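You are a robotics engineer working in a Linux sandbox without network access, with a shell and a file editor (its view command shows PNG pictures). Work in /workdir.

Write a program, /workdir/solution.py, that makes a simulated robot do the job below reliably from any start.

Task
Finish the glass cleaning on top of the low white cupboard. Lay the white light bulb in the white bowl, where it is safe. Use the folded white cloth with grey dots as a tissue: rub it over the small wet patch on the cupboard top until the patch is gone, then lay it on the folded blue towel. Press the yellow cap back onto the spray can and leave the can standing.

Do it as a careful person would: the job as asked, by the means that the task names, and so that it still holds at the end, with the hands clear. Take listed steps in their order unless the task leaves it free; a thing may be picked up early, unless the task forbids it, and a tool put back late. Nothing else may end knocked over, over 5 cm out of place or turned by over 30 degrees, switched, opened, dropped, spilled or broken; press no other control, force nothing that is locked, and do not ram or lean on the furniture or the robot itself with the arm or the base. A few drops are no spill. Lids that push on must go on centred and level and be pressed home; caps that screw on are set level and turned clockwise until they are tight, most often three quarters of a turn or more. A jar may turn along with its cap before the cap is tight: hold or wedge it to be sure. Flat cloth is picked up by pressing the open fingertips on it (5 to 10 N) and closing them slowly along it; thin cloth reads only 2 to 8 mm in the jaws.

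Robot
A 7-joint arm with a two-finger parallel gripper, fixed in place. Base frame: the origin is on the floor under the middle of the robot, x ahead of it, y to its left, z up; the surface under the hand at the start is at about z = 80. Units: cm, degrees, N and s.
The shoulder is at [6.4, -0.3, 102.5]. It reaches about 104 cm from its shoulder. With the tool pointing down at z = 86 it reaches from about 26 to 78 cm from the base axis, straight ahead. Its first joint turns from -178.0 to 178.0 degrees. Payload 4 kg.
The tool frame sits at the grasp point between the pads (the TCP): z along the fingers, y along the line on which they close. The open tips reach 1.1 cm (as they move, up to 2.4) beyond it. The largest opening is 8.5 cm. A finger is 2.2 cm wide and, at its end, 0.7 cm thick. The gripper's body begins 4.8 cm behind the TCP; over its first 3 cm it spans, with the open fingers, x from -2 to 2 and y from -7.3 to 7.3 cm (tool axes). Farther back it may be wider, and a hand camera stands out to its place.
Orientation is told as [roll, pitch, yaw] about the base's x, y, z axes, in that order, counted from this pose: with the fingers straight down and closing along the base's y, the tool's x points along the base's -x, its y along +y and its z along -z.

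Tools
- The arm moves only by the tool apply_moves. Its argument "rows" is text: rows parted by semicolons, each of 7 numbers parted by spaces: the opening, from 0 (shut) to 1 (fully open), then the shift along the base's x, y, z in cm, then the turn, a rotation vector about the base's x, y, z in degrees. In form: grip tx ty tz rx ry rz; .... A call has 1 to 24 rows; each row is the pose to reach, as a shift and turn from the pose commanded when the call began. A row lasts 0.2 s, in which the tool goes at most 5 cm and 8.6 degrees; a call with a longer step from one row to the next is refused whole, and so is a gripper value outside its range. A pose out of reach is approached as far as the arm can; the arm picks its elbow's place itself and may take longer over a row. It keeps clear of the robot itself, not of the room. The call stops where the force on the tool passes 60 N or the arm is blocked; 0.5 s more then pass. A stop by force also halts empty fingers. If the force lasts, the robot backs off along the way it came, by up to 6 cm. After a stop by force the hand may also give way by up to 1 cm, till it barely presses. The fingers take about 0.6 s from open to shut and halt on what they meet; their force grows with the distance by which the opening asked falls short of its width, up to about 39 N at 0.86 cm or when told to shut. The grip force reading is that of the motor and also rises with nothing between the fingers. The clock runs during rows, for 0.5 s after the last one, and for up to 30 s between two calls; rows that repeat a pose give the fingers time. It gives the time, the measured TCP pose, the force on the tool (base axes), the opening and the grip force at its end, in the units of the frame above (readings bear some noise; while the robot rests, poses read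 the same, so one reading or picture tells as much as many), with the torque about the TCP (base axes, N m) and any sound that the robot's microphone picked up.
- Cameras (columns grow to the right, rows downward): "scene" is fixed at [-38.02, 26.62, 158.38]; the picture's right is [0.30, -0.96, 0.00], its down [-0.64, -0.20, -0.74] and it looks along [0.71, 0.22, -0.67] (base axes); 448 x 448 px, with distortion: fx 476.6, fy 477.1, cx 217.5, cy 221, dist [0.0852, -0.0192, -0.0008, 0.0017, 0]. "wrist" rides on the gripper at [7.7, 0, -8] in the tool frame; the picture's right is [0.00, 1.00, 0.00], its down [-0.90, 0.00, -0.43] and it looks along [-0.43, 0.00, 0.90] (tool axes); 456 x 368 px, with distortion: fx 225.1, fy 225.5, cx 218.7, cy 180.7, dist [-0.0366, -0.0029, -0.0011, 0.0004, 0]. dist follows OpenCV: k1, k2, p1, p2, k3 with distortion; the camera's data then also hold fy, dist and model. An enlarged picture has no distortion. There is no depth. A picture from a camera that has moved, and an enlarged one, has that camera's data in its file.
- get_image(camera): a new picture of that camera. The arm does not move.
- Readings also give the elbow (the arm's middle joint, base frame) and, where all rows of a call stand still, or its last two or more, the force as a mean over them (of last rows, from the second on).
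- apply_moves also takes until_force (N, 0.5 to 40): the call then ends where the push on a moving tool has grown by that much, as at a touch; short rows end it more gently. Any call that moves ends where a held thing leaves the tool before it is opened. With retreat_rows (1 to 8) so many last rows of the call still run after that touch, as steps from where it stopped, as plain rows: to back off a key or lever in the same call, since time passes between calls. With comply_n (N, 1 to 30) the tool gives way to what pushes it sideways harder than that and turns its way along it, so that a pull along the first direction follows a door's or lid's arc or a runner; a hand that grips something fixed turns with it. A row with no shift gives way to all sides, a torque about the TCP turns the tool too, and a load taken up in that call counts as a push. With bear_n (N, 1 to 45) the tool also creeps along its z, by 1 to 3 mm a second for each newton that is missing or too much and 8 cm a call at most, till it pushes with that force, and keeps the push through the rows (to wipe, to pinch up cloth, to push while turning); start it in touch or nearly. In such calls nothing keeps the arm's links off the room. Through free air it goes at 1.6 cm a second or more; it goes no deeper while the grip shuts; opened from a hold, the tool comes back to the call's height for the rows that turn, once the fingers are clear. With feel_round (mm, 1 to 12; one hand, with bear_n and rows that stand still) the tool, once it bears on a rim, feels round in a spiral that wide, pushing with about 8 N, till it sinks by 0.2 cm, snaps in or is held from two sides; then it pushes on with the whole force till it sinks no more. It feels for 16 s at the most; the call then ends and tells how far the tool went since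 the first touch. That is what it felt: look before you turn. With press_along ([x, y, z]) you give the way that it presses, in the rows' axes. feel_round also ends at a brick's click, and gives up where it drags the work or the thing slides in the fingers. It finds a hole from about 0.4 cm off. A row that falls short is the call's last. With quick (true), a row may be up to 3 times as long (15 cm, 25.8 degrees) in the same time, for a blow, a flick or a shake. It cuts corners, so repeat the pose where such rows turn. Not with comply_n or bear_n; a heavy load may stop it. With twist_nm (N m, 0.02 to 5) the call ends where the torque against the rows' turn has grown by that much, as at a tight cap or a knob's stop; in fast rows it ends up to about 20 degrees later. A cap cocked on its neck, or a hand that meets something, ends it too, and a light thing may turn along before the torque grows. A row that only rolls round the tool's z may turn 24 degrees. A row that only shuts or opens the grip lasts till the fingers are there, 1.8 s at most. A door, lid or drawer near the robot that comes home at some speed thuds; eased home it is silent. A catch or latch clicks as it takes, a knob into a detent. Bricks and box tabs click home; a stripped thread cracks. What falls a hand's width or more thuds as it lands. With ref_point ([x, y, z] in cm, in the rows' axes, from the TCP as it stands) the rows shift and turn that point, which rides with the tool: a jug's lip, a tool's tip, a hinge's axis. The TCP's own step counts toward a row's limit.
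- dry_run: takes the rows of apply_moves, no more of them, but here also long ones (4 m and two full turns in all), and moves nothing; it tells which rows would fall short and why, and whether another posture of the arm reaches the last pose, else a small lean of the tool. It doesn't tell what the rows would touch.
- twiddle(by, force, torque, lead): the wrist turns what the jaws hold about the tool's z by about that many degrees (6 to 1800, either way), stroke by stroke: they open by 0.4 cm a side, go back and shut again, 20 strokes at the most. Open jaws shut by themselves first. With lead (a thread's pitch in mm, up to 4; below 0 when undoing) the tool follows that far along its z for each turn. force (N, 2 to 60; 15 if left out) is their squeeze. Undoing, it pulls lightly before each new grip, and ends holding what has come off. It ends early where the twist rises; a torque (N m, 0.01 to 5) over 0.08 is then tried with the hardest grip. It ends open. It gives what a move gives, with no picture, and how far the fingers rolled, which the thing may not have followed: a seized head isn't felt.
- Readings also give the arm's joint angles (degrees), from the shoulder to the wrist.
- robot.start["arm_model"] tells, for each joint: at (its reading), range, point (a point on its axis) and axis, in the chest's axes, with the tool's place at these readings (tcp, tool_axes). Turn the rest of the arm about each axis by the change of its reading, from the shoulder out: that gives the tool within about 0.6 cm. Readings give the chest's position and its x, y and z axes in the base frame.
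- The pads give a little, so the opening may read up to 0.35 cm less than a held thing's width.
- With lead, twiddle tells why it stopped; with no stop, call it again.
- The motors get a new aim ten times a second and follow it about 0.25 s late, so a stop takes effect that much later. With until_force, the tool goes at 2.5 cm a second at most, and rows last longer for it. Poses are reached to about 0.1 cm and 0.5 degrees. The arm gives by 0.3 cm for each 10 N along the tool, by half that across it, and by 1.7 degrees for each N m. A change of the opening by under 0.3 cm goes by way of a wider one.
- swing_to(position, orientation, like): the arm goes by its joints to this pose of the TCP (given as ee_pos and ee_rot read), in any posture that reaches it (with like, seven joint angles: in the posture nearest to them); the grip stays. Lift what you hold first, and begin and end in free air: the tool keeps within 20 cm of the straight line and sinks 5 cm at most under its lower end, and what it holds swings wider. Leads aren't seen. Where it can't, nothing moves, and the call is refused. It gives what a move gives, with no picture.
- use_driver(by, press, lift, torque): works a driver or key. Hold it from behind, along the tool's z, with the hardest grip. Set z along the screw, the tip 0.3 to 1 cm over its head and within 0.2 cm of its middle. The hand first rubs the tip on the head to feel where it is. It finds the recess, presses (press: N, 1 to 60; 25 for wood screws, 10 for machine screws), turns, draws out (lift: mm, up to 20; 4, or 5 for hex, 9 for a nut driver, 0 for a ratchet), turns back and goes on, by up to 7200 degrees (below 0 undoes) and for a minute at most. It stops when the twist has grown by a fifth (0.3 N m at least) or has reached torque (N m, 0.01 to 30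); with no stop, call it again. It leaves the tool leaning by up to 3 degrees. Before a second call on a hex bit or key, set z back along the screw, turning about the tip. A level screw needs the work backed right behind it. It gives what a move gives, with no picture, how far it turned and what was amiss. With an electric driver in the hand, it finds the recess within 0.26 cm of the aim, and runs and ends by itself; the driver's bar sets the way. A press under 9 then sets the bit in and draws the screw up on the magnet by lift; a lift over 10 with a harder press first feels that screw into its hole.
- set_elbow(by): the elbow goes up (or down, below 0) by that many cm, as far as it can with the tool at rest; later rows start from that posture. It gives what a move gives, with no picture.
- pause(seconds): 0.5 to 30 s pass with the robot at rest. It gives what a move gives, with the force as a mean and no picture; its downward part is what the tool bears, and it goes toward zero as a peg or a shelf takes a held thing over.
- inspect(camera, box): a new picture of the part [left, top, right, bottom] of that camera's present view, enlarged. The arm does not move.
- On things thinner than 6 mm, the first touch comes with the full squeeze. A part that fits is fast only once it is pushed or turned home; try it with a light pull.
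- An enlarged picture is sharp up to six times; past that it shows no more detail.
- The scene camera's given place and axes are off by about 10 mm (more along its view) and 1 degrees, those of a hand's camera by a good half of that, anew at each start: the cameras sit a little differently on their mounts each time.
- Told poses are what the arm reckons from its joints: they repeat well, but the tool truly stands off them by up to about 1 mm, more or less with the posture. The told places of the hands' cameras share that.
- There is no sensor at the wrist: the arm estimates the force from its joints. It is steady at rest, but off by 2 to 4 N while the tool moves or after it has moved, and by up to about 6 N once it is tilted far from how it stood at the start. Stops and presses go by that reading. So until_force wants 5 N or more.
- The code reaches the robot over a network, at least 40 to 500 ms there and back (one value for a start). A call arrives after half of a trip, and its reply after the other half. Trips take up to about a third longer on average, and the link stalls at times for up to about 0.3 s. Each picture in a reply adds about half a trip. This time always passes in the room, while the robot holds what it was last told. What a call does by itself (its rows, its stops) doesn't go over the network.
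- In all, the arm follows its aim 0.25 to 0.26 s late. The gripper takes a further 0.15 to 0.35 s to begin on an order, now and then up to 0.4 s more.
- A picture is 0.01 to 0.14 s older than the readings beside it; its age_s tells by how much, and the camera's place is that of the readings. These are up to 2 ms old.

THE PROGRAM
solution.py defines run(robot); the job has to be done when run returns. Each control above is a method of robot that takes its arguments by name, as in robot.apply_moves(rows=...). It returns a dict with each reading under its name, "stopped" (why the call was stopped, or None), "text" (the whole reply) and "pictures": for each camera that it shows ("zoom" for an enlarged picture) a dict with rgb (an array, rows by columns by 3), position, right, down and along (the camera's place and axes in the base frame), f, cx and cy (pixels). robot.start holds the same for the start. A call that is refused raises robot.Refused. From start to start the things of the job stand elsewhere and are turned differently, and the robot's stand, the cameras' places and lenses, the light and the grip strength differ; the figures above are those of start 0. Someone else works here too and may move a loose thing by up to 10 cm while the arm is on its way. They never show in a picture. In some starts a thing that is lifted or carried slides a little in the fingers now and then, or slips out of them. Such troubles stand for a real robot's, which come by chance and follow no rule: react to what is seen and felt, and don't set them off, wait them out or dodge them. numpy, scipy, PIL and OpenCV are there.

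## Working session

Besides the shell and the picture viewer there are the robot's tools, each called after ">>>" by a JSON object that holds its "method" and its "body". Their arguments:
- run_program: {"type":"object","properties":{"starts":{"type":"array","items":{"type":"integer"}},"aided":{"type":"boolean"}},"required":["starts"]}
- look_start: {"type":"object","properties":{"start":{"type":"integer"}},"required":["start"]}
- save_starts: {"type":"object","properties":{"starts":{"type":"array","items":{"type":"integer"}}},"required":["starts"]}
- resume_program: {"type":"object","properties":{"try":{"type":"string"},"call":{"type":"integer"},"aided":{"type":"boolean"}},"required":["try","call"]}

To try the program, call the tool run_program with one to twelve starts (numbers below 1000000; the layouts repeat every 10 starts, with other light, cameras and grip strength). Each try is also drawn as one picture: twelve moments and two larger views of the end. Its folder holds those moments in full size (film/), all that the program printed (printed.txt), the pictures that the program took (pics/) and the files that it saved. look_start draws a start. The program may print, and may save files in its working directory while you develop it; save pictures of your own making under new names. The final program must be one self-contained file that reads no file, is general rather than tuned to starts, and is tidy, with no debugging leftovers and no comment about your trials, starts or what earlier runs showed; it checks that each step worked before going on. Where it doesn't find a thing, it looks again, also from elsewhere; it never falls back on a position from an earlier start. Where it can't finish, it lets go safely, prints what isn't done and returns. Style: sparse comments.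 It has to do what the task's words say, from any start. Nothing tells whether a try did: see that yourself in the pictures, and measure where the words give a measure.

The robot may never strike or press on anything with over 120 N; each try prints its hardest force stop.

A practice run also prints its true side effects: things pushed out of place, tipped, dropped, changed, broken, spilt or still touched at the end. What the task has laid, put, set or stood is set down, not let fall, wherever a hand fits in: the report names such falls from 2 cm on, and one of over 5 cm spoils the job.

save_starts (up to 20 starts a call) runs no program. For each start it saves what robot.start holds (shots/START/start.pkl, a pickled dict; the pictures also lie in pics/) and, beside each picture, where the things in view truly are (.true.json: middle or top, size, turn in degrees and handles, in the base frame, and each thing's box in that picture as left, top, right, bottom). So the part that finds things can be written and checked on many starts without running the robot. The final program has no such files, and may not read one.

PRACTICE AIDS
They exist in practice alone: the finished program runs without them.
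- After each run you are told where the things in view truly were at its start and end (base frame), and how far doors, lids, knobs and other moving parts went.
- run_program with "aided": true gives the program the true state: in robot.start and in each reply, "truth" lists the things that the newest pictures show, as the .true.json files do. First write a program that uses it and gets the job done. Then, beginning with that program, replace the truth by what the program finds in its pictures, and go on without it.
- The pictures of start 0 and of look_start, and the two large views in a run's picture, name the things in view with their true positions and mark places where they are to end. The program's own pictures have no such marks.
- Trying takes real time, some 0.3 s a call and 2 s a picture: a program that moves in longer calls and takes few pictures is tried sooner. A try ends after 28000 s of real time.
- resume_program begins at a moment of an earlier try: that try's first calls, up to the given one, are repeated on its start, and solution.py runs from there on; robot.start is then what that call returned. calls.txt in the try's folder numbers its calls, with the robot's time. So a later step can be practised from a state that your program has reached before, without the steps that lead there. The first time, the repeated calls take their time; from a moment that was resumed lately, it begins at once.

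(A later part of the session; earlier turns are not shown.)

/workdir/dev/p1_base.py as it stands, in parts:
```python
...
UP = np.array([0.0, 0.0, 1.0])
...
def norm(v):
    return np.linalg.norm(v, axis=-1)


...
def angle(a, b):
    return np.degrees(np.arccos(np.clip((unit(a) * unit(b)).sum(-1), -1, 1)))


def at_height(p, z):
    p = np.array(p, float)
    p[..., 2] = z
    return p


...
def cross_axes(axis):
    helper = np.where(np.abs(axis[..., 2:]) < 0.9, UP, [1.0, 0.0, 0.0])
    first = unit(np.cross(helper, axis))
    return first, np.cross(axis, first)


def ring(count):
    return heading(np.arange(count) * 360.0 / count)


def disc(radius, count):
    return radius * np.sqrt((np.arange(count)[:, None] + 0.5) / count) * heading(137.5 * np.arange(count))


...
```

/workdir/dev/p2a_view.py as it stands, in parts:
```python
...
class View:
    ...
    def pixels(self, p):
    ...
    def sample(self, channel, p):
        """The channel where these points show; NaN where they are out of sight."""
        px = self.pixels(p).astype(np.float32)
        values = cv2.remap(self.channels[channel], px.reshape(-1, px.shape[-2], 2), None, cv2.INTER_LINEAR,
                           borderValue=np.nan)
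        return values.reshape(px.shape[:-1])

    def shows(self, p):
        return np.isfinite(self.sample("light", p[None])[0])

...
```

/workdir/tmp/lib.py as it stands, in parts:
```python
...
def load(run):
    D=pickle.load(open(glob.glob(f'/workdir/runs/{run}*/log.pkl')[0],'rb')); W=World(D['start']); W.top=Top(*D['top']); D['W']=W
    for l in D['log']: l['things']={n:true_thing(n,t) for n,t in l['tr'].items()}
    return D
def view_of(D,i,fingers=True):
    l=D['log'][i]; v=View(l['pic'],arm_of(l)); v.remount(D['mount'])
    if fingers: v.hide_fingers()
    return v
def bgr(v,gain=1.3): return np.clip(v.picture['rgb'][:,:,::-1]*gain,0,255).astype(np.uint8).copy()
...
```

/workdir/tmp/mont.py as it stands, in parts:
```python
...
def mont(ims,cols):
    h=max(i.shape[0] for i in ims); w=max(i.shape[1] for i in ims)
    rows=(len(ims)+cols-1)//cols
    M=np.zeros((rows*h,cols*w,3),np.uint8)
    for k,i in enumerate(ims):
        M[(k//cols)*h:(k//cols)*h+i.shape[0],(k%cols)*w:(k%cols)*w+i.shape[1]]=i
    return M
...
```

```bash
cd /workdir && sed -n 1,420p dev/p4_job.py
```

```text
class Job:
    def __init__(self, robot):
        self.robot = robot
        self.arm = Arm(robot)
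        self.world = World(robot.start)
        self.things = self.world.things
        self.mount = np.zeros(6)
        self.held, self.way_back = None, []
        self.missed = set()
        self.wiped = self.snapped = False

    # Moving

    def travel(self, at, rot, step=4.0):
        arm, loaded = self.arm, self.arm.load is not None
        shape = hand_points(max(arm.width, arm.opening * OPEN))
        if loaded:
            shape, step = np.concatenate([shape, arm.load]), 2.5
        for _ in range(3):
            ways = (self.world.route(arm.pose, (at, rot), shape, (self.held,), loaded, room) for room in (2.5, 1.8, 1.0))
            way = next(filter(None, ways), None)
            stopped = way and arm.follow(way[1:], step)
            if arm.reaches(at, rot):
                return
            if stopped:
                raise Failure(stopped)
            if loaded:
                arm.raise_elbow()
            else:
                self.look_out(self.world.outward(at))
        raise Failure("the arm does not get there")

    def swing(self, at, rot, wrist):
        """Goes by the joints, high above the things, to or near a pose, elbow up and with about these wrist angles."""
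        arm, shoulder = self.arm, self.world.shoulder
        if arm.at[2] < HIGH:
            arm.line(at_height(arm.at, HIGH))
        for aside, lift, swivel in itertools.product((0.0, -12.0, -25.0), (0.0, 5.0), (0.0, -25.0)):
            goal = shoulder + turn(UP, aside) @ (at - shoulder) + lift * UP, turn(UP, aside) @ rot
            toward = float(self.world.outward(goal[0] - self.world.hand * goal[1][:, 2]))
            with suppress(self.robot.Refused):
                return arm.swing(*goal, [toward + swivel / 2, 10.0, swivel, 100.0, *wrist])
        raise Failure("the arm cannot swing there")

    def look_out(self, toward):
        """Unwinds the arm, with the wrist camera looking down from high up."""
        rot = leaning(toward, 26.0)
        camera = at_height(self.world.shoulder + 51.0 * heading(toward), TOP_Z + 47.0)
        self.swing(camera - rot @ CAMERA_AT, rot, WRIST_DOWN)

    def choose(self, cost, at, rot, shape, room, skip=(), moves=((0.0 * UP, 0.0, 0.0),)):
        """The cheapest pose that is clear and in reach after each move: a shift, a turn and a loss of tilt."""
        shifts, turns, tips = (np.array(part, float) for part in zip(*moves))
        at, rot = at[:, None] + shifts, turn(UP, turns) @ rot[:, None] @ turn([0.0, -1.0, 0.0], tips)
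        fine = self.world.spare(at, rot).min(1) > 0.6
        for k in np.flatnonzero(fine)[np.argsort(cost[fine], kind="stable")]:
            if self.world.clearance(at[k], rot[k], shape, skip).min() >= room:
                return k
        raise Failure("found no pose that is clear and within reach")

    def pose_above(self, target, height, side=0.0):
        """Has the wrist camera over a point, with the point well clear of the fingers in its picture."""
        back, tilt, swing, extra = grid([4, 8, 12, 17, 23, 30], [20, 28, 36, 44, 52], [0, -20, 20, -40, 40], [0, 4, 9])
        toward = self.world.outward(target) + swing + side
        rot = leaning(toward, tilt)
        at = target + (height + extra)[:, None] * UP - back[:, None] * heading(toward) - rot @ CAMERA_AT
        above_centre = np.degrees(np.arctan2(back, height + extra)) - (tilt - 25.6)
        cost = back + extra + 0.15 * np.abs(swing) + 0.5 * np.abs(above_centre - 10.0)
        k = self.choose(cost, at, rot, hand_points(OPEN), 3.0)
        return at[k], rot[k]

    def go_above(self, target, height, side=0.0):
        self.arm.opening = 1.0
        if self.arm.wound_up():
            self.look_out(self.world.outward(target))
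        self.travel(*self.pose_above(target, height, side))

    def close_in(self, at, rot):
        for _ in range(2):
            self.arm.line(at, rot, 0.5, until_force=8.0)
            if self.arm.reaches(at, rot, 0.4):
                return
        if not self.arm.reaches(at, rot, 0.8):
            raise Failure("the hand met something")

    def lower(self, at, rot):
        """Goes down gently till the held thing touches, or a little past the place where it should."""
        for _ in range(3):
            self.arm.line(at - 1.2 * UP, rot, 0.3, until_force=5.0)
            if self.arm.at[2] < at[2] + 1.5:
                return
        raise Failure(f"something is in the way of the {self.held}")

    def hold(self, name, widths, load, way_back):
        if not widths[0] < self.arm.width < widths[1]:
            raise Failure(f"missed the {name}")
        self.held, self.arm.load, self.way_back = name, load, way_back

    def let_go(self, width, rows=1):
        self.held = None
        self.arm.grip(width, rows)

    def recover(self):
        """Puts back what the hand holds and takes the open hand away."""
        arm = self.arm
        try:
            if arm.load is not None:
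                self.travel(*self.way_back[0])
                arm.follow(self.way_back[1:], 0.5, until_force=6.0)
        except Failure:
            if arm.load is not None:
                self.let_down()
        self.let_go(max(arm.width + 1.4, arm.opening * OPEN))
        if arm.at[2] < TOP_Z + CAN_HEIGHT + 6.0:
            arm.line(arm.at - 5.0 * arm.rot[:, 2] + 2.0 * UP, step=0.5, until_force=12.0)

    def let_down(self):
        self.arm.load = None
        self.arm.line(at_height(self.arm.at, TOP_Z + 2.0), step=0.5, until_force=5.0)

    # Looking

    def view(self):
        view = View(self.robot.get_image(camera="wrist")["pictures"]["wrist"], self.arm)
        view.remount(self.mount)
        return view

    def scan(self, views, wanted=None, anywhere=False):
        """Notes where the views show the things, nearest to the camera first; tells whether the wanted one is seen."""
        arm, found = self.arm, False
        for view in views:
            view.hide_fingers()
            if arm.load is not None:
                view.hide(arm.at + arm.load @ arm.rot.T)
        for finder in FINDERS:
            name, last = finder.name, self.things.get(finder.name)
            if name == self.held:
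                continue
            expected = last and any(view.shows(last.at) for view in views)
            if name == wanted:
                found = self.spot(views, finder, [14.0, None] if anywhere else [14.0])
            elif anywhere and (expected or not last):
                self.spot(views, finder, [1.5, 14.0, None])
            elif expected and name not in ("bulb", "patch"):
                self.spot(views, finder, [1.5, 14.0])
            if name in self.things and name != "patch":
                for view in views:
                    view.hide(hull(name, self.things[name]))
        return found

    def spot(self, views, finder, ranges):
        """Searches ever wider (None: all over) round a thing's last place; in that place less evidence will do."""
        last = self.things.get(finder.name)
        for within in ranges if last else [None]:
            fits = [locate(view, self.world, finder, within and last, within) for view in views]
            thing, quality = max(fits, key=lambda fit: fit[1])
            if quality > finder.least - 0.12 * bool(last and norm(thing.at - last.at) < 1.5):
                if finder.name == "cap" and last:
                    lying = abs(last.axis[2]) < 0.5
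                    thing = locate_lying_cap(views, thing.at, [bearing(last.axis)])[0] if lying else Thing(thing.at, last.axis)
                self.things[finder.name] = thing
                return True
        return False

    def look(self, name):
        return self.scan([self.view()], name)

    def survey_views(self, side=0.0):
        spots = self.world.top.place(np.array([22.0, 17.0, 30.0]), np.array([22.0, 52.0, 66.0]))
        views = []
        for spot in spots[::1 if norm(spots[0] - self.arm.at) < norm(spots[-1] - self.arm.at) else -1]:
            self.go_above(spot, 42.0, side)
            views.append(self.view())
        return views

    def find_top(self):
        """Finds the cupboard top, the camera's seat on the hand and the things."""
        world, scene = self.world, self.robot.start["pictures"]["scene"]
        ahead = world.outward(scene["position"] + scene["along"] * (TOP_Z - scene["position"][2]) / scene["along"][2])
        views, middles = [], []
        for side in (-5.0, -35.0, -20.0, 10.0, -55.0, 25.0):
            self.look_out(min(ahead, 80.0) + side)
            views.append(self.view())
            views[-1].hide_fingers()
            top, quality = find_top(views, world.shoulder)
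            middles.append(top.place(TOP_DEPTH / 2, TOP_LENGTH / 2))
            if len(views) > 1 and norm(middles[-1] - middles[-2]) < 3.0 and quality > 0.35:
                break
        else:
            raise Failure("cannot find the cupboard top")
        world.top = top
        views += self.survey_views()
        self.mount = find_mount(views)
        for view in views:
            view.remount(self.mount)
            view.hide_fingers()
        world.top = find_top(views, world.shoulder)[0]
        self.scan(views, anywhere=True)
        for side in (-30.0, 30.0):
            if len(self.things) < len(FINDERS):
                self.survey(side=side)

    def survey(self, wanted=None, side=0.0):
        self.scan(self.survey_views(side), wanted, anywhere=True)

    def find(self, name, height=28.0):
        """Looks at a thing from above where it was last seen, then from elsewhere."""
        for side in (0.0, -35.0, 35.0):
            if side or name not in self.things:
                self.survey(name, side / 2)
            if name in self.things:
                self.go_above(self.things[name].at, height, side)
                if self.look(name):
                    return self.things[name]
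        raise Failure(f"cannot find the {name}")

    def approach(self, name, plan):
        """Goes to the stand-off pose of a plan until the thing is seen to be where the plan had it."""
        def unmoved():
            return norm(self.things[name].at - before.at) < 0.6 and self.things[name].axis @ before.axis > 0.95

        hidden = False
        for _ in range(5):
            before = self.things[name]
            at, rot, back, width = plan()
            if abs(self.arm.width - width) > 0.3:
                self.arm.grip(width)
            self.travel(at + back, rot)
            if not (self.look(name) or hidden):
                self.find(name, 22.0)
                hidden = unmoved()
            elif unmoved():
                return at + self.things[name].at - before.at, rot, back
        raise Failure(f"the {name} is not where it was seen")

    def bring(self, name, stand_off, sighted):
        """Carries the held thing toward another till that is seen in its place, or has been found there twice over."""
        for _ in range(4):
            before = self.things[name]
            self.travel(*stand_off())
            if not sighted() and name not in self.missed:
                self.missed.add(name)
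                break
            if norm(self.things[name].at - before.at) < 1.5:
                return
        raise Failure(f"the {name} is not where it was seen")

    def rests_on(self, name, other, within):
        return (name in self.things and other in self.things
                and norm(flat(self.things[name].at - self.things[other].at)) < within)

    # The bulb

    def plan_bulb_grip(self):
        """Across the globe. In a tight spot the hand opens less, stops short or comes in off centre."""
        bulb, world = self.things["bulb"], self.world
        swing, tilt, spin = grid([0, -15, 15, -30, 30, -50, 50, -75, 75], np.arange(0, 61, 5), np.arange(-120, 121, 10))
        rot = leaning(world.outward(bulb.at) + swing, tilt, spin)
        skew = np.degrees(np.arcsin(np.abs(rot[:, :, 1] @ bulb.axis)))
        cost = 0.02 * skew + 0.05 * np.maximum(skew - 24.0, 0) + 0.0005 * tilt ** 2 + 0.003 * np.abs(spin)
        keep = (skew < 36.0) & (world.spare(bulb.at, rot) > 0.8)
        rot, cost, best = rot[keep], cost[keep], (-np.inf, None)
        for short, (width, aside) in itertools.product((0.2, 0.6), ((OPEN, 0), (7.4, 0), (7.2, -0.35), (7.2, 0.35), (6.6, 0))):
            flaw = 0.5 * short + 0.4 * (OPEN - width) + abs(aside)
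            if best[0] > 2.6 - flaw:
                continue
            at = bulb.at + rot @ [0.0, aside, -short]
            gaps = world.gaps(at, rot, np.concatenate([hand_points(width), hand_points(2 * GLOBE)]), ("bulb",))
            under = gaps.pop("top")
            room = np.min(list(gaps.values()), 0)
            score = np.minimum(room, 2.0) + 3.0 * np.minimum(room - 0.6, 0) + 1.5 * np.minimum(under, 0.7) - cost - flaw
            score[(room < 0.0) | (under < 0.15)] = -np.inf
            for k in np.argsort(-score)[:25]:
                if score[k] <= best[0]:
                    break
                back = -10.0 * rot[k, :, 2]
                way = at[k] + np.array([0.3, 0.6, 1.0])[:, None] * back
                clear = world.clearance(way, rot[[k] * 3], hand_points(width), ("bulb",))
                if (clear > [0.5, 1.0, 1.5]).all() and world.spare(way, rot[k]).min() > 0.6:
                    best = score[k], (at[k], rot[k], back, width)
        if best[1] is None:
            raise Failure("found no way to grip the bulb")
        return best[1]

    def plan_bulb_rest(self, centre, axis):
        """A pose that rests the held bulb in the bowl; its centre and axis are given in the tool frame."""
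        bowl, world = self.things["bowl"], self.world
        swing, tilt, spin = grid(np.arange(-90, 91, 15), np.arange(0, 49, 8), np.arange(-120, 121, 15))
        rot = leaning(world.outward(bowl.at) + swing, tilt, spin)
        slope = np.degrees(np.arcsin((rot @ axis)[:, 2]))
        keep = np.abs(slope - 5.0) < 40.0
        rot, slope = rot[keep], slope[keep]
        at = bowl.at + 1.7 * unit(flat(rot @ axis)) - rot @ centre
        body = at[:, None] + revolved(centre, axis, BULB, 12) @ np.swapaxes(rot, 1, 2) - bowl.at
        at[:, 2] += (np.interp(norm(body[..., :2]), BOWL[:, 1], BOWL[:, 0]) - body[..., 2]).max(1)
        room = world.clearance(at, rot, hand_points(7.2), ("bulb",))
        turning = angle_between(rot, self.arm.rot)
        cost = 0.002 * (slope - 5.0) ** 2 + 0.004 * turning - np.minimum(room, 1.6)
        k = self.choose(cost, at, rot, hand_points(7.2), 0.3, ("bulb",), lifts(0, 5, 10))
        return at[k], rot[k]

    def bulb_stowed(self):
        return self.rests_on("bulb", "bowl", 6.0)

    def stow_bulb(self):
        arm = self.arm
        if "bowl" in self.missed or "bowl" not in self.things:
            self.find("bowl")
        self.find("bulb", 22.0)
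        if self.bulb_stowed():
            return
        at, rot, back = self.approach("bulb", self.plan_bulb_grip)
        arm.line(at + 0.4 * back, rot)
        self.close_in(at, rot)
        arm.grip(2 * GLOBE - 0.9, 3)
        centre, axis = (self.things["bulb"].at - arm.at) @ arm.rot * [1, 0, 1], self.things["bulb"].axis @ arm.rot
        lifted = arm.at + 1.5 * UP + 0.1 * back, rot
        self.hold("bulb", (5.3, 6.7), revolved(centre, axis, BULB), [lifted, arm.pose])
        arm.line(*lifted, 0.7)

        def above_bowl():
            at, rot = self.plan_bulb_rest(centre, axis)
            return at + 9.0 * UP, rot

        self.bring("bowl", above_bowl, lambda: self.look("bowl"))
        at, rot = self.plan_bulb_rest(centre, axis)
        arm.follow([(at + 9.0 * UP, rot), (at + 3.5 * UP, rot)])
        self.lower(at, rot)
        self.let_go(7.2, 2)
        self.things["bulb"] = Thing(arm.at + arm.rot @ centre, arm.rot @ axis)
        arm.line(arm.at + 9.0 * UP)
        self.find("bulb", 22.0)

    # The cloth

    def cloth_room(self, centres, yaws):
        """How far the cloth, lying at each of these places, stays from the other things."""
        outline = rectangle([CLOTH_HALF] * 2, 7)[0] + 1.0 * UP
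        return self.world.clearance(at_height(centres, TOP_Z), turn(UP, yaws), outline, ("cloth", "top", "handles"))

    def press_cloth(self, spot, strokes, step, spin=0.0):
        """Bears on the cloth with both fingertips in line with the first stroke, and makes the strokes."""
        arm, width = self.arm, 5.6
        side, tilt, flip = grid([-90, 90, -60, 60, -120, 120], [0, 12, 24, 36], [0, 180])
        rot = leaning(bearing(strokes[0]) + side - spin / 2, tilt, flip)
        lift = CLOTH_THICK + finger_reach(width) * np.cos(np.radians(tilt)) + 1.1 * np.sin(np.radians(tilt))
        at = spot + lift[:, None] * UP
        cost = tilt + np.abs(np.abs(side) - 90) + 0.05 * angle_between(rot, arm.rot)
        moves = lifts(4, 0) + [(stroke, spin, 0.0) for stroke in strokes]
        k = self.choose(cost, at, rot, hand_points(width), 1.2, ("cloth",), moves)
        at, rot = at[k], rot[k]
        arm.opening = width / OPEN
        self.travel(at + 3.0 * UP, rot)
        arm.line(at + 0.4 * UP, rot, 1.0)
        pressing = dict(bear_n=9.0, press_along=[0, 0, -1])
        arm.stay(6, **pressing)
        arm.send(*trace([(arm.at + shift, turn(UP, by) @ rot) for shift, by, _ in moves[1:]], step, 4.0), **pressing)
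        arm.line(arm.at + 4.0 * UP)

    def drag_cloth(self, goal, yaw=None):
        """One drag toward a place, round what is in the way. The cloth lags behind the fingers."""
        cloth, top = self.things["cloth"], self.world.top
        now = bearing(cloth.axis)
        spin = 0.0 if yaw is None else askew(yaw - now)
        start, end = (cloth.at, turn(UP, now)), (at_height(goal, cloth.at[2]), turn(UP, now + spin))
        best = None
        for via in [None, *top.place(*grid(np.arange(6.0, 31.0, 3.0), np.arange(38.0, 73.0, 4.0)), cloth.at[2])]:
            way = [start, end] if via is None else [start, (via, start[1]), end]
            at, rot = trace(way, 2.0, 10.0)
            cost = norm(np.diff([pose[0] for pose in way], axis=0)).sum() + 3.0 * len(way)
            cost += 10.0 * np.maximum(1.2 - self.cloth_room(at, bearing(rot[:, :, 0])), 0).sum()
            if (best is None or cost < best[0]) and (via is None or norm(via - cloth.at) > 4.0):
                best = cost, way
        target, spin = best[1][1][0], spin * (len(best[1]) == 2)
        length, along = min(norm(target - cloth.at), 18.0), unit(target - cloth.at)
        stroke = 1.2 * length + 0.3
        behind = min(max(0.1 * stroke, stroke + 5.0 - self.distance_to_edge(cloth.at, along)), 3.5)
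        self.press_cloth(cloth.at - behind * along, [stroke * along], 0.5, 1.3 * spin)
        self.things["cloth"] = Thing(cloth.at + length * along, heading(now + spin))

    def distance_to_edge(self, start, along):
        steps = np.arange(0.0, 100.0, 0.25)
        return steps[np.argmax(self.world.top.margin(start + steps[:, None] * along) < 0)]

    def slide_cloth(self, goal, tolerance):
        for _ in range(6):
            cloth = self.find("cloth")
            if norm(flat(goal - cloth.at)) < tolerance:
                return cloth
            self.drag_cloth(goal)
        raise Failure("the cloth does not follow")

    def uncover(self, spot):
        aside = self.world.top.place(*grid(np.arange(7.0, 30.0, 2.0), np.arange(20.0, 72.0, 2.0)))
        aside = aside[norm(flat(aside - spot)) > 18.0]
        room = self.cloth_room(aside, np.full(len(aside), bearing(self.things["cloth"].axis)))
        cost = norm(aside - spot) + 0.5 * norm(aside - self.edge_spot()[0]) - 5.0 * np.minimum(room, 2.5)
        self.slide_cloth(aside[np.argmin(cost)], 3.0)

    def rub(self, spot):
        """Rubs the cloth to and fro over a spot, where and how it has the most room."""
        top, yaw = self.world.top, bearing(self.things["cloth"].axis)
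        u, v, way = grid(np.arange(-4, 5), np.arange(-4, 5), top.angle + np.array([90, 60, 120, 30, 150, 0]))
        centres, along = spot + np.outer(u, top.axes[0]) + np.outer(v, top.axes[1]), 4.0 * heading(way)
        room = np.min([self.cloth_room(centres + side * along, np.full(len(u), yaw)) for side in (-1, 1)], 0)
        room = np.min([room, top.margin(centres + along) - 4.0, top.margin(centres - along) - 4.0], 0)
        k = np.argmin(np.hypot(u, v) - 3.0 * np.minimum(room, 2.5))
        cloth = self.slide_cloth(centres[k], 2.0)
        self.press_cloth((cloth.at + spot) / 2, [along[k], -along[k]] * 4 + [0.0 * UP], 0.9)

    def still_wet(self, patch):
        """A spot of the patch that is still wet, or None."""
        for side in (0.0, 35.0, -35.0):
            self.go_above(patch.at, 28.0, side)
            view = self.view()
            self.scan([view])
            spot, tint = wettest(view, patch)
            if np.isfinite(tint):
```

```bash
cd /workdir && sed -n 421,900p dev/p4_job.py; cat dev/spy.py dev/p5_run.py dev/x_cap.py
```

```text
                return spot if tint > 0.02 else None
        raise Failure("the patch is out of sight")

    def wipe(self):
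        if "patch" not in self.things:
            self.uncover(self.find("cloth").at)
            self.find("patch")
        elif "cloth" not in self.things:
            self.find("cloth")
        spot = patch = self.things["patch"]
        for _ in range(3):
            self.rub(spot.at)
            self.uncover(patch.at)
            spot = self.still_wet(patch)
            if spot is None:
                self.wiped = True
                return

    def edge_spot(self):
        """Where and how the cloth has a corner standing out over the front edge."""
        top = self.world.top
        return top.place(4.6, 67.0), top.angle + 65.0

    def plan_cloth_grip(self, cloth):
        """A nearly level grip along the front edge on the corner that stands out; None if there is none."""
        top, world = self.world.top, self.world
        centre = top.local(cloth.at)
        u, v, swing, tilt = grid(np.arange(-3.6, -1.9, 0.4), centre[1] + np.arange(-9.0, 3.0, 0.75),
                                 [75, 82, 89], [64, 70, 76])
        at, rot = top.place(u, v, TOP_Z + 1.3), leaning(top.angle + swing, tilt, 90.0)
        pad = at[:, None] + grid([-1.1, 1.1], [0.0], [-0.6, 2.2]).T @ np.swapaxes(rot, 1, 2) - cloth.at
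        inside = CLOTH_HALF - np.abs(pad @ np.array([cloth.axis, np.cross(UP, cloth.axis)]).T).max((1, 2))
        sweep = np.concatenate([hand_points(CLOTH_GAP), hand_points(2.0)])
        palm = sweep[sweep[:, 2] < -4.0]
        fine = (inside > 0.3) & (world.gaps(at, rot, palm)["cloth"] > 0.5)
        at, rot, cost = at[fine], rot[fine], (-np.minimum(inside, 1.6) - 0.02 * tilt)[fine]
        cost -= 1.5 * np.minimum(world.gaps(at, rot, sweep)["top"], 1.0) + 0.2 * np.minimum(world.spare(at, rot), 3.0)
        inward = top.axes[0]
        moves = [(10.0 * UP - 5.0 * inward, 24.0, 0.0), (-7.5 * inward, 15.0, 0.0), *lifts(0)]
        with suppress(Failure):
            k = self.choose(cost, at, rot, sweep, 0.6, ("cloth",), moves)
            return [(at[k] + shift, turn(UP, by) @ rot[k]) for shift, by, _ in moves]

    def take_cloth(self):
        """Slides the cloth to the front edge, grips it there and lifts it; returns how it lay from the hand."""
        arm, top = self.arm, self.world.top
        for _ in range(8):
            cloth = self.find("cloth")
            grip = self.plan_cloth_grip(cloth) if top.margin(cloth.at) < 8.0 else None
            if grip:
                break
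            self.drag_cloth(*self.edge_spot())
        else:
            raise Failure("the cloth does not come to the edge")
        arm.opening = CLOTH_GAP / OPEN
        self.swing(at_height(grip[0][0], HIGH), grip[0][1], WRIST_LEVEL)
        arm.follow(grip[:2])
        self.close_in(*grip[2])
        arm.grip(0.0, 3)
        spread = flat(cloth.at - arm.at)
        inward = unit(spread)
        hanging = grid([-2, 4, 10], [-9, -4, 0, 4, 9], [0, -7, -CLOTH_HANG]).T
        rise = [(arm.at + shift, arm.rot) for shift in (5.0 * UP + inward, (CLOTH_HANG + 2.0) * UP + 7.0 * top.axes[0])]
        self.hold("cloth", (1.2, 4.5), hanging @ np.array([inward, np.cross(UP, inward), UP]) @ arm.rot,
                  [(rise[1][0] + 6.0 * top.axes[0], arm.rot), (arm.at + 2.5 * UP + 6.0 * top.axes[0], arm.rot)])
        arm.follow(rise, 1.5)
        return spread

    def plan_drape(self, gripped, spread):
        """The last pose of laying the cloth on the towel, and the way in which the cloth lies from the hand."""
        towel = self.things["towel"]
        swing = np.arange(-90.0, 91.0, 10.0)
        rot, ahead = turn(UP, swing) @ gripped, turn(UP, swing) @ spread
        at = at_height(towel.at, TOP_Z + TOWEL_HEIGHT + 3.5) - ahead
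        cost = -np.abs(unit(ahead) @ towel.axis) - 0.1 * np.minimum(self.world.spare(at, rot), 4.0)
        k = self.choose(cost, at, rot, hand_points(3.6), 1.0, ("cloth", "towel"), lifts(0, DRAPE))
        return at[k], rot[k], unit(ahead[k])

    def cloth_laid(self):
        return self.rests_on("cloth", "towel", 5.0)

    def lay_cloth(self):
        arm = self.arm
        self.find("towel", 32.0)
        if self.cloth_laid():
            return
        spread, gripped = self.take_cloth(), arm.rot

        def above_towel():
            at, rot, ahead = self.plan_drape(gripped, spread)
            return at + DRAPE * UP + 7.0 * ahead, rot

        def sighted():
            view = self.view()
            view.hide_fingers()
            towel, quality = locate(view, self.world, TOWEL_CORNER, self.things["towel"])
            if quality > TOWEL_CORNER.least and norm(towel.at - self.things["towel"].at) > 3.0:
                self.things["towel"] = towel
            return quality > TOWEL_CORNER.least

        self.bring("towel", above_towel, sighted)
        at, rot, ahead = self.plan_drape(gripped, spread)
        arm.follow([(at + 8.0 * UP + 6.5 * ahead, rot), (at + 1.0 * UP, rot)], 1.0)
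        self.lower(at, rot)
        arm.line(arm.at + 0.8 * UP)
        self.let_go(3.6)
        self.things["cloth"] = Thing(self.things["towel"].at + TOWEL_HEIGHT * UP, ahead)
        away = arm.at - 7.0 * unit(ahead + flat(rot[:, 2])) + UP
        arm.follow([(away, rot), (away + 6.0 * UP, rot)])
        self.find("cloth")

    # The cap

    def plan_cap_grip(self):
        """The fingers close on a level line, and lean as far as the arm needs to reach the top of the can."""
        cap, world = self.things["cap"], self.world
        if cap.axis[2] > 0.5:
            tilts = [tilt for tilt in range(12, 49, 6) if self.can_seat(leaning(0.0, tilt))]
            swing, tilt = grid(np.arange(-120, 121, 10), tilts or [30.0])
            rot, cost = leaning(world.outward(cap.at) + swing, tilt), 0.01 * np.abs(swing) + 0.04 * np.abs(tilt - 30.0)
        else:
            toward, tilt = grid(fallen_bearings(cap, 90), np.arange(-35, 56, 5))
            rot = leaning(toward, tilt)
            cost = 0.04 * np.abs(tilt) + 0.01 * angle(heading(toward), heading(world.outward(cap.at)))
        for width, lift, room in ((OPEN, 0.3, 1.0), (7.2, 0.3, 0.7), (6.8, 1.0, 0.2), (6.3, 1.5, 0.0)):
            at, shape = np.tile(cap.at + lift * UP, (len(rot), 1)), hand_points(width)
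            roomy = np.minimum(world.clearance(at, rot, shape, ("cap", "top")), 2.5)
            with suppress(Failure):
                k = self.choose(cost - roomy, at, rot, shape, room, ("cap", "top"), lifts(0, 4, 10))
                return at[k], rot[k], 6.0 * UP - 5.0 * rot[k, :, 2], width
        raise Failure("found no way to grip the cap")

    def grip_cap(self, plan):
        """Lifts the cap; returns its centre and axis in the tool frame."""
        arm = self.arm
        at, rot, back = self.approach("cap", plan)
        arm.line(at + 0.3 * back, rot)
        self.close_in(at, rot)
        arm.grip(2 * CAP_RADIUS - 1.3, 2)
        centre, axis = (self.things["cap"].at - arm.at) @ arm.rot * [1, 0, 1], self.things["cap"].axis @ arm.rot
        lifted = arm.at + 4.0 * UP, arm.rot
        self.hold("cap", (4.9, 6.0), revolved(centre, axis, CAP), [lifted, arm.pose])
        arm.line(*lifted, 1.0)
        return centre, axis

    def put_cap_down(self, spot, rots, centre, axis):
        """Sets the held cap on the top, in the nearest of these turns of the hand."""
        arm = self.arm
        at = at_height(spot, TOP_Z + CAP_HEIGHT / 2) - rots @ centre
        k = self.choose(angle_between(rots, arm.rot), at, rots, hand_points(7.2), 0.3, ("cap", "top"), lifts(0, 4))
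        self.travel(at[k] + 4.0 * UP, rots[k])
        self.lower(at[k], rots[k])
        self.let_go(7.2, 2)
        self.things["cap"] = Thing(at[k] + rots[k] @ centre, rots[k] @ axis)
        arm.line(arm.at + 4.0 * UP - 5.0 * arm.rot[:, 2], step=1.0)

    def tipping_place(self, spots, bearings, room):
        """Where, along which bearing and from which tilt on the hand can lean over by a right angle."""
        k, toward, tilt = grid(range(len(spots)), bearings, [45, 55, 65])
        at, rot = spots[k.astype(int)], leaning(toward, tilt)
        cost = 0.1 * norm(at - self.things["cap"].at) + 0.05 * tilt
        for by in (0, 90):
            cost -= np.minimum(self.world.spare(at, leaning(toward, tilt - by)), 5.0)
        moves = [(lift * UP, 0.0, by) for lift, by in ((0, 0), (8, 0), (4, 30), (4, 60), (8, 90), (0, 90))]
        k = self.choose(cost, at, rot, hand_points(OPEN), room, ("cap", "top"), moves)
        return at[k], toward[k], tilt[k]

    def tip_cap(self):
        """Turns the fallen cap by a right angle toward upright."""
        def plan():
            cap = self.things["cap"]
            at, toward, tilt = self.tipping_place(cap.at[None] + 0.2 * UP, fallen_bearings(cap, 180), 1.0)
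            ends[:] = sorted(leaning(toward, [tilt, tilt - 90.0]), key=lambda rot: rot[:, 2] @ cap.axis)
            return at, ends[0], 5.0 * UP - 5.0 * ends[0][:, 2], OPEN

        ends = []
        centre, axis = self.grip_cap(plan)
        self.put_cap_down(self.things["cap"].at, ends[1][None], centre, axis)

    def shift_cap(self):
        """Takes the fallen cap to where it can be tipped."""
        spots = self.world.top.place(*grid(np.arange(10, 31, 3), np.arange(34, 71, 4)), TOP_Z + CAP_HEIGHT / 2)
        spot, toward, _ = self.tipping_place(spots, np.arange(0, 360, 15), 3.5)
        turns = toward - fallen_bearings(self.things["cap"], 180)
        centre, axis = self.grip_cap(self.plan_cap_grip)
        swing, tip = grid(turns, np.arange(-55, 56, 5))
        rots = turn(UP, swing) @ self.arm.rot @ turn([0.0, 1.0, 0.0], tip)
        self.put_cap_down(spot, rots[(tip == 0) | (abs(axis[1]) > 0.9)], centre, axis)

    def can_seat(self, gripped):
        with suppress(Failure):
            return self.plan_cap_seat(gripped, np.zeros(3))

    def plan_cap_seat(self, gripped, centre):
        """The pose that has the cap on the can, for a cap at this place in the tool, level as it was gripped."""
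        can = self.things["can"]
        swing = np.array([0.0, -15, 15, -30, 30, -50, 50])
        rot = turn(UP, self.world.outward(can.at) + swing - bearing(gripped[:, 0])) @ gripped
        at = at_height(can.at, TOP_Z + CAN_SEAT + CAP_HEIGHT / 2) - rot @ centre
        k = self.choose(np.abs(swing), at, rot, hand_points(7.5), 0.7, ("cap", "can"), lifts(0, 5))
        return at[k], rot[k]

    def cap_fitted(self):
        return self.snapped and self.rests_on("cap", "can", 1.5)

    def fit_cap(self):
        arm = self.arm
        if "can" in self.missed or "can" not in self.things:
            self.find("can", 36.0)
        self.find("cap", 22.0)
        centre, gripped = self.grip_cap(self.plan_cap_grip)[0], arm.rot

        def before_can():
            at, rot = self.plan_cap_seat(gripped, centre)
            return at + 5.0 * UP - 7.0 * unit(flat(rot[:, 0])), rot

        def sighted():
            view = self.view()
            seen, quality = locate_held_cap(view, arm.at + arm.rot @ centre)
            if quality > 0.5:
                centre[:] = (seen - arm.at) @ arm.rot
            return self.spot([view], VALVE, [14.0]) or self.scan([view], "can")

        self.bring("can", before_can, sighted)
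        at, rot = self.plan_cap_seat(gripped, centre)
        arm.follow([(at + 4.5 * UP, rot)])
        arm.line(at + 3.0 * UP, rot, 1.0)
        arm.heard = ""
        arm.line(at - 1.0 * UP, rot, 0.3, until_force=6.0)
        arm.line(arm.at - 2.5 * UP, step=0.15, until_force=15.0)
        self.snapped = "snap" in arm.heard
        if not self.snapped:
            arm.line(at + 4.5 * UP, rot, 1.0)
            raise Failure("the cap did not snap on")
        self.let_go(7.5)
        self.things["cap"] = Thing(arm.at + arm.rot @ centre)
        arm.line(arm.at + 4.0 * UP - 6.0 * arm.rot[:, 2])
        self.look("cap")

    # The whole

    def attempt(self, step, done, tries=4):
        for _ in range(tries):
            if done():
                return
            try:
                step()
            except (Failure, self.robot.Refused) as trouble:
                print(f"{step.__name__}: {trouble}")
                self.recover()

    def run(self):
        steps = [(self.stow_bulb, self.bulb_stowed, "the bulb is not in the bowl"),
                 (self.wipe, lambda: self.wiped, "the patch is not wiped away"),
                 (self.lay_cloth, self.cloth_laid, "the cloth is not on the towel"),
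                 (self.fit_cap, self.cap_fitted, "the cap is not on the can")]
        self.attempt(self.find_top, lambda: self.things)
        for _ in range(2 if self.things else 0):
            for step, done, _ in steps:
                self.attempt(step, done)
            self.survey()
            if all(done() for _, done, _ in steps):
                break
        print("; ".join(f"NOT DONE: {what}" for _, done, what in steps if not done()) or "done")


import pickle, time, traceback, os
NAMES = {'light bulb':'bulb','serving bowl':'bowl','folded cleaning cloth':'cloth','folded hand towel':'towel','furniture polish can':'can','lid':'cap'}
class Spy:
    def __init__(s, robot):
        s.r=robot; s.start=robot.start; s.Refused=robot.Refused; s.log=[]; s.calls=[]; s.tr={}; s.last=robot.start; s.tag=''; s.n=0; s.job=None; s.note(robot.start)
    def note(s, r):
        for t in r.get('truth') or []:
            if t['name'] in NAMES:
                n=NAMES[t['name']]; o=s.tr.get(n)
                if o and norm(np.array(o['centre'])-t['centre'])>0.6 and norm(np.array(o['centre'])-s.last['ee_pos'])>13 and norm(np.array(t['centre'])-s.last['ee_pos'])>13:
                    print('  MOVED',n,o['centre'],o['yaw'],'->',t['centre'],t['yaw'],t['tilt'],'call',s.n,'hand',s.last['ee_pos'])
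                s.tr[n]=t
    def __getattr__(s, name):
        def call(**kw):
            try: r=getattr(s.r,name)(**kw); s.n+=1
            except s.Refused as e: print('  refused after call',s.n,name,str(e)[:60],{k:np.round(v).tolist() for k,v in kw.items() if k!='rows'},np.round(s.last['joint angles'])); raise
            if 'ee_pos' in r: s.last=r
            s.note(r)
            s.calls.append(dict(n=s.n,name=name,kw=kw,r={k:v for k,v in r.items() if k!='pictures'},tr=dict(s.tr),where=[f.name for f in traceback.extract_stack()[-9:-1]]))
            if r.get('heard') or (r['stopped'] and 'as much as was asked' not in r['stopped'] and not('left the tool' in r['stopped'] and r['gripper_width']>5.5 and r['grip_force']<6)) or any('out of reach' in k for k in r): print('  call',s.n,r.get('heard'),(r['stopped'] or '')[:60],r.get('ee_pos'),r.get('gripper_width'),[v for k,v in r.items() if 'out of reach' in k] or '')
            for pic in r['pictures'].values():
                s.log.append(dict(tag='/'.join(f.name for f in traceback.extract_stack()[-5:-2]),pic=pic,n=s.n,pos=np.array(s.last['ee_pos']),ee_rot=s.last['ee_rot'],w=s.last['gripper_width'],tr=dict(s.tr),truth=r.get('truth'),fits=[]))
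            return r
        return call
    def save(s):
        j=s.job
        pickle.dump(dict(start=s.start,log=s.log,calls=s.calls,mount=j.mount,top=j.world.top and (j.world.top.corner,j.world.top.angle)),open('log.pkl','wb'))
def true_thing(n,t):
    c=np.array(t['centre'])
    if n=='bulb':
        h=heading(t['yaw']); return Thing(c+2.15*h, h*np.cos(np.radians(14))+UP*np.sin(np.radians(14)))
    if n=='cap': return Thing(c)
    if n in('can','bowl'): return Thing(at_height(c,80))
    return Thing(at_height(c,80 if n=='towel' else c[2]-1),heading(t['yaw']))
def true_top(tr):
    A=tr['towel']['yaw']+180; b=np.array(tr['bowl']['centre'])
    return Top(b-33.2*heading(A)-15*heading(A+90),A)
SPY=[None]
_locate=locate
def locate(view,world,finder,near=None,within=14.0):
    th,q=_locate(view,world,finder,near,within); s=SPY[0]
    if s:
        for l in s.log[::-1]:
            if l['pic'] is view.picture: l['fits'].append((finder.name,finder.signs.__name__,finder.share,near is not None,th.at,th.axis,q)); break
    return th,q
class Dev(Job):
    def spot(self,views,finder,ranges):
        last=self.things.get(finder.name); ok=Job.spot(self,views,finder,ranges); s=self.robot; n=finder.name
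        if ok:
            th=self.things[n]; err=norm(flat(th.at-true_thing(n,s.tr[n]).at)) if n in s.tr else 0
            jump=last is not None and norm(flat(th.at-last.at))>(5 if n=='cloth' else 2.5)
            if err>{'cloth':2.5,'towel':2}.get(n,1.2) or jump: print('  spot',n,'pic',len(s.log)-1,'err %.1f'%err,'at',self.world.top.local(th.at).round(1),'from',last and self.world.top.local(last.at).round(1))
        return ok
    def look(self,name):
        ok=Job.look(self,name)
        if not ok: print('  not seen',name,'pic',len(self.robot.log)-1,[round(float(f[-1]),2) for f in self.robot.log[-1]['fits'] if f[0]==name])
        return ok
    def attempt(self,step,done,tries=4):
        if done(): return
        t=time.process_time(); Job.attempt(self,step,done,tries); s=self.robot
        print(step.__name__,'ok' if done() else 'FAILED','call',s.n,'pic',len(s.log),'t',s.last['clock'],'cpu %.0f'%(time.process_time()-t))
        if step.__name__=='find_top' and self.things: print('  ',{n:self.world.top.local(t.at)[:2].round(1).tolist() for n,t in self.things.items()})
    def recover(self):
        print('   call',self.robot.n,[f'{f.name}:{f.lineno}' for f in traceback.extract_tb(__import__('sys').exc_info()[2])][1:],self.arm.at,self.arm.width)
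        Job.recover(self)
def run(robot):
    SPY[0]=robot=Spy(robot); robot.job=job=Dev(robot)
    try: job.run()
    finally: robot.save()


def run(robot):
    Job(robot).run()

def run(robot):
    SPY[0]=robot=Spy(robot); robot.job=job=Dev(robot); W=job.world
    def shots(tag):
        job.find('cap',22.); cap=job.things['cap']; robot.log[-1].update(state=tag,cap=(cap.at,cap.axis),off=0)
        print(tag,W.top.local(cap.at).round(1),cap.axis.round(2),robot.tr.get('cap'))
        d=cap.axis if abs(cap.axis[2])<.5 else heading(W.outward(cap.at)+180)
        for off,h in (((9,20),(-9,20)) if abs(cap.axis[2])<.5 else ((5,20),)):
            try: job.go_above(at_height(cap.at,TOP_Z+2.6)+off*d,h)
            except Failure as e: print('  no view',off,e); continue
            job.view(); robot.log[-1].update(state=tag,cap=(cap.at,cap.axis),off=off)
    def tip(sign):
        job.things['cap'].axis*=sign; job.tip_cap(); job.things['cap'].axis*=sign
    try:
        job.find_top(); job.find('cap',22.)
        job.things['cap'].axis*=-1; job.shift_cap(); job.things['cap'].axis*=-1; shots('up')
        tip(-1); shots('lying'); tip(-1); shots('down'); tip(1); shots('lying'); tip(1); shots('up')
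    finally: robot.save()
```

```bash
cd /workdir && ls runs | tail -8 && cat tmp/lib.py tmp/g3.py tmp/ed.py && python - <<'E'
import sys; sys.path.insert(0,'tmp')
import pickle,glob
f=glob.glob('runs/022_start204/log.pkl')[0]
d=pickle.load(open(f,'rb'))
for i,l in enumerate(d['log']):
    print(i,l['tag'],l.get('state'),l.get('off'),l['pos'],l['tr'].get('cap',{}).get('centre'),l['tr'].get('cap',{}).get('tilt'),l['tr'].get('cap',{}).get('yaw'))
E
```

```text
021_start117
021_start118
021_start119
021_start127
021_start129
022_start200
022_start204
022_start207
import pickle,sys,glob,time,os,json
from types import SimpleNamespace as NS
sys.path.insert(0,'/workdir/tmp'); from mont import mont
for f in ['p1_base','p2a_view','p2b_mount','p2c_find','p3_plan','p4_job']: exec(open(f'/workdir/dev/{f}.py').read())
np.set_printoptions(linewidth=200,suppress=True,precision=2)
_s=open('/workdir/dev/spy.py').read(); exec(_s[_s.index('def true_thing'):_s.index('SPY=')])
def arm_of(l): return NS(pose=(np.array(l['pos']),Rotation.from_euler('xyz',l['ee_rot'],degrees=True).as_matrix()@TOOL_DOWN),width=l['w'])
def load(run):
    D=pickle.load(open(glob.glob(f'/workdir/runs/{run}*/log.pkl')[0],'rb')); W=World(D['start']); W.top=Top(*D['top']); D['W']=W
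    for l in D['log']: l['things']={n:true_thing(n,t) for n,t in l['tr'].items()}
    return D
def view_of(D,i,fingers=True):
    l=D['log'][i]; v=View(l['pic'],arm_of(l)); v.remount(D['mount'])
    if fingers: v.hide_fingers()
    return v
def bgr(v,gain=1.3): return np.clip(v.picture['rgb'][:,:,::-1]*gain,0,255).astype(np.uint8).copy()
def dots(im,v,p,col=(0,0,255),S=1):
    for x,y in v.pixels(np.reshape(p,(-1,3))): cv2.circle(im,(int(round(((x+.5)*S-.5)*16)),int(round(((y+.5)*S-.5)*16))),14,col,-1,cv2.LINE_AA,4)
exec(open('/workdir/tmp/lib.py').read())
ims=[]
for a in sys.argv[3:]:
    run,_,idx=a.partition(':'); D=load(run)
    for i in [j for x in idx.split(',') for j in (range(int(x.split('-')[0]),int(x.split('-')[-1])+1))]:
        if i>=len(D['log']): continue
        l=D['log'][i]; v=view_of(D,i)
        f=max([f for f in l['fits'] if f[0]=='cap'],key=lambda f:f[-1],default=None)
        if f is None: continue
        x,y=v.pixels(f[4]); im=cv2.getRectSubPix(bgr(v),(100,100),(float(x),float(y))); im=cv2.resize(im,None,fx=3,fy=3,interpolation=cv2.INTER_CUBIC)
        cv2.putText(im,f"{run[-3:]}:{i} {D['W'].top.local(f[4]).round(1)} q{f[-1]:.2f}",(5,14),0,0.5,(0,0,255),1); ims.append(im)
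cv2.imwrite(sys.argv[1],mont(ims,int(sys.argv[2])))
def sub(path, old, new):
    path='/workdir/dev/'+path+'.py'; s=open(path).read()
    assert s.count(old)==1, (path, old, s.count(old))
    open(path,'w').write(s.replace(old,new))
def between(path, a, b, new):
    path='/workdir/dev/'+path+'.py'; s=open(path).read()
    assert s.count(a)==1, (path, a, s.count(a))
    i=s.index(a); j=s.index(b,i+1) if b else len(s)
    open(path,'w').write(s[:i]+new+s[j:])
0 <module>/run/find_top None None [ 46.34  25.48 116.45] [65.0, 17.0, 82.6] 0 -180.0
1 <module>/run/find_top None None [ 53.87   1.96 116.47] [65.0, 17.0, 82.6] 0 -180.0
2 run/find_top/survey_views None None [ 45.11   1.77 111.78] [65.0, 17.0, 82.6] 0 -180.0
3 run/find_top/survey_views None None [ 41.87  27.08 111.9 ] [65.0, 17.0, 82.6] 0 -180.0
4 run/find_top/survey_views None None [ 55.13  40.66 111.8 ] [65.0, 17.0, 82.6] 0 -180.0
5 find/look/look None None [58.23 15.21 93.97] [65.0, 17.0, 82.6] 0 -180.0
6 approach/look/look None None [63.35 15.17 93.28] [65.0, 17.0, 82.6] 0 -180.0
7 find/look/look up 0 [37.83 41.12 93.89] [42.2, 46.9, 82.6] 0 165.0
8 <module>/run/shots up 5 [34.96 37.35 91.92] [42.2, 46.9, 82.6] 0 165.0
9 approach/look/look None None [39.69 49.45 91.33] [42.2, 46.9, 82.6] 0 165.0
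10 find/look/look lying 0 [37.95 41.32 93.94] [42.1, 46.6, 82.9] 90 -133.0
11 <module>/run/shots lying 9 [43.7  35.56 91.78] [42.1, 46.6, 82.9] 90 -133.0
12 <module>/run/shots lying -9 [32.03 46.81 92.04] [42.1, 46.6, 82.9] 90 -133.0
13 approach/look/look None None [39.55 49.09 91.5 ] [42.1, 46.6, 82.9] 90 -133.0
14 find/look/look down 0 [37.65 41.03 93.9 ] [42.1, 46.6, 82.6] 180 -83.0
15 <module>/run/shots down 5 [34.73 36.96 91.94] [42.1, 46.6, 82.6] 180 -83.0
16 approach/look/look None None [44.47 44.13 91.34] [42.1, 46.6, 82.6] 180 -83.0
17 find/look/look lying 0 [37.73 40.86 93.95] [42.3, 46.8, 82.9] 90 -134.0
18 <module>/run/shots lying 9 [43.62 35.74 91.88] [42.3, 46.8, 82.9] 90 -134.0
19 <module>/run/shots lying -9 [32.37 47.08 91.97] [42.3, 46.8, 82.9] 90 -134.0
20 approach/look/look None None [44.78 44.46 91.55] [42.3, 46.8, 82.9] 90 -134.0
21 find/look/look up 0 [37.86 41.2  93.98] [42.1, 46.9, 82.6] 0 166.0
22 <module>/run/shots up 5 [34.88 37.38 91.86] [42.1, 46.9, 82.6] 0 166.0
```

```bash
cd /workdir && cat > tmp/g6.py <<'E'
exec(open('/workdir/tmp/lib.py').read())
ims=[]
for a in sys.argv[3:]:
    run,_,idx=a.partition(':'); D=load(run)
    for i in [j for x in idx.split(',') for j in (range(int(x.split('-')[0]),int(x.split('-')[-1])+1))]:
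        if i>=len(D['log']): continue
        l=D['log'][i]; v=view_of(D,i); t=l['tr']['cap']
        x,y=v.pixels(np.array(t['centre'])); im=cv2.getRectSubPix(bgr(v,1.1),(90,90),(float(x),float(y))); im=cv2.resize(im,None,fx=3,fy=3,interpolation=cv2.INTER_CUBIC)
        cv2.putText(im,f"{run[-3:]}:{i} tilt {t['tilt']} off {l.get('off')}",(5,14),0,0.5,(0,0,255),1); ims.append(im)
cv2.imwrite(sys.argv[1],mont(ims,int(sys.argv[2])))
E
python tmp/g6.py tmp/o.png 6 022_start204:5-22
```

```text
(no output)
```

View /workdir/tmp/o.png

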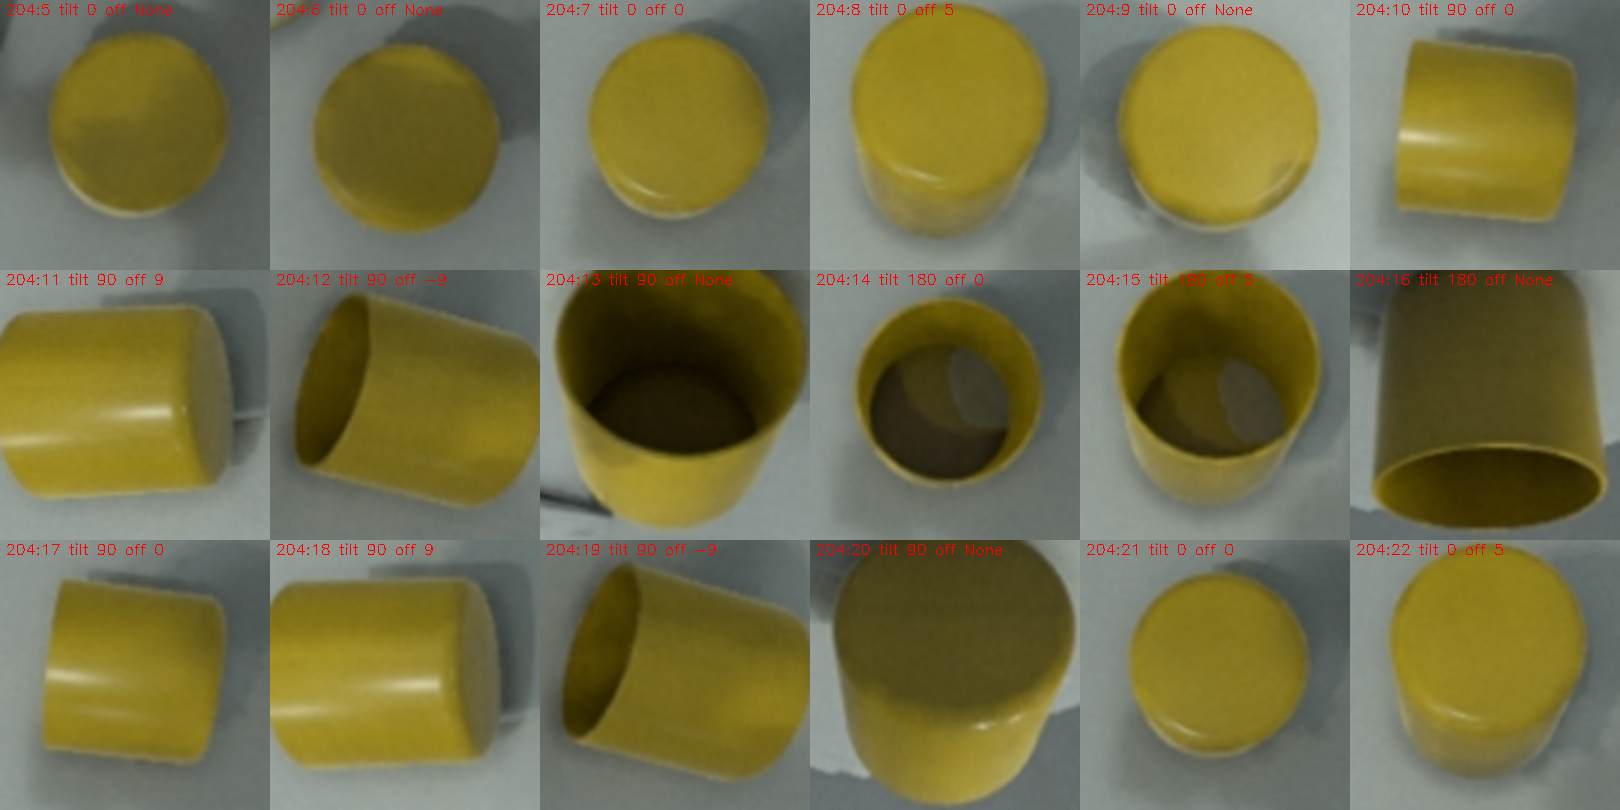

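```bash
cd /workdir && cat > tmp/m1.py <<'E'
exec(open('/workdir/tmp/lib.py').read())
def feat(v,at,axis):
    a,b=cross_axes(axis); pts=at+2.6*axis+disc(2.2,60)[:,:2]@np.array([a,b])
    L=v.sample('light',pts); Wm=v.sample('warm',pts)
    around=np.nanmedian(v.sample('light',at_height(at,80)+5.5*ring(24)))
    return np.nanpercentile(L,15),np.nanmedian(L),around,np.nanpercentile(Wm,15),np.nanmedian(Wm/L)
for f in sorted(glob.glob('/workdir/runs/02*/log.pkl')+glob.glob('/workdir/runs/019*/log.pkl')):
    run=f.split('/')[-2]
    try: D=load(run)
    except Exception as e: print(run,'x'); continue
    for i,l in enumerate(D['log']):
        t=l['tr'].get('cap')
        if not t or t['centre'][2]>84: continue
        if not any(f[0]=='cap' for f in l['fits']) and l.get('state') is None: continue
        c=np.array(t['centre'])
        if norm(l['pic']['position']-c)>27 : continue
        v=view_of(D,i)
        if not v.shows(c): continue
        if t['tilt'] in (0,180):
            if angle(v.at-c,UP)<25: print(run,i,l['tag'],t['tilt'],np.round(feat(v,c,UP),2))
E
OMP_NUM_THREADS=1 python tmp/m1.py 2>&1 | grep -v Warn
```

```text
020_start107 x
022_start200 5 find/look/look 0 [0.66 0.68 0.97 0.67 1.05]
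022_start204 5 find/look/look 0 [0.57 0.59 0.75 0.57 1.04]
022_start204 6 approach/look/look 0 [0.56 0.59 0.95 0.59 1.05]
022_start204 7 find/look/look 0 [0.76 0.78 1.06 0.84 1.1 ]
022_start204 8 <module>/run/shots 0 [0.76 0.79 1.04 0.89 1.15]
022_start204 9 approach/look/look 0 [0.75 0.77 1.05 0.77 1.06]
022_start204 14 find/look/look 180 [0.28 0.37 1.05 0.18 0.82]
022_start204 15 <module>/run/shots 180 [0.27 0.35 1.   0.25 1.58]
022_start204 21 find/look/look 0 [0.77 0.79 1.09 0.86 1.1 ]
022_start204 22 <module>/run/shots 0 [0.77 0.79 1.02 0.89 1.15]
022_start207 5 find/look/look 0 [0.6  0.62 0.82 0.6  1.03]
```

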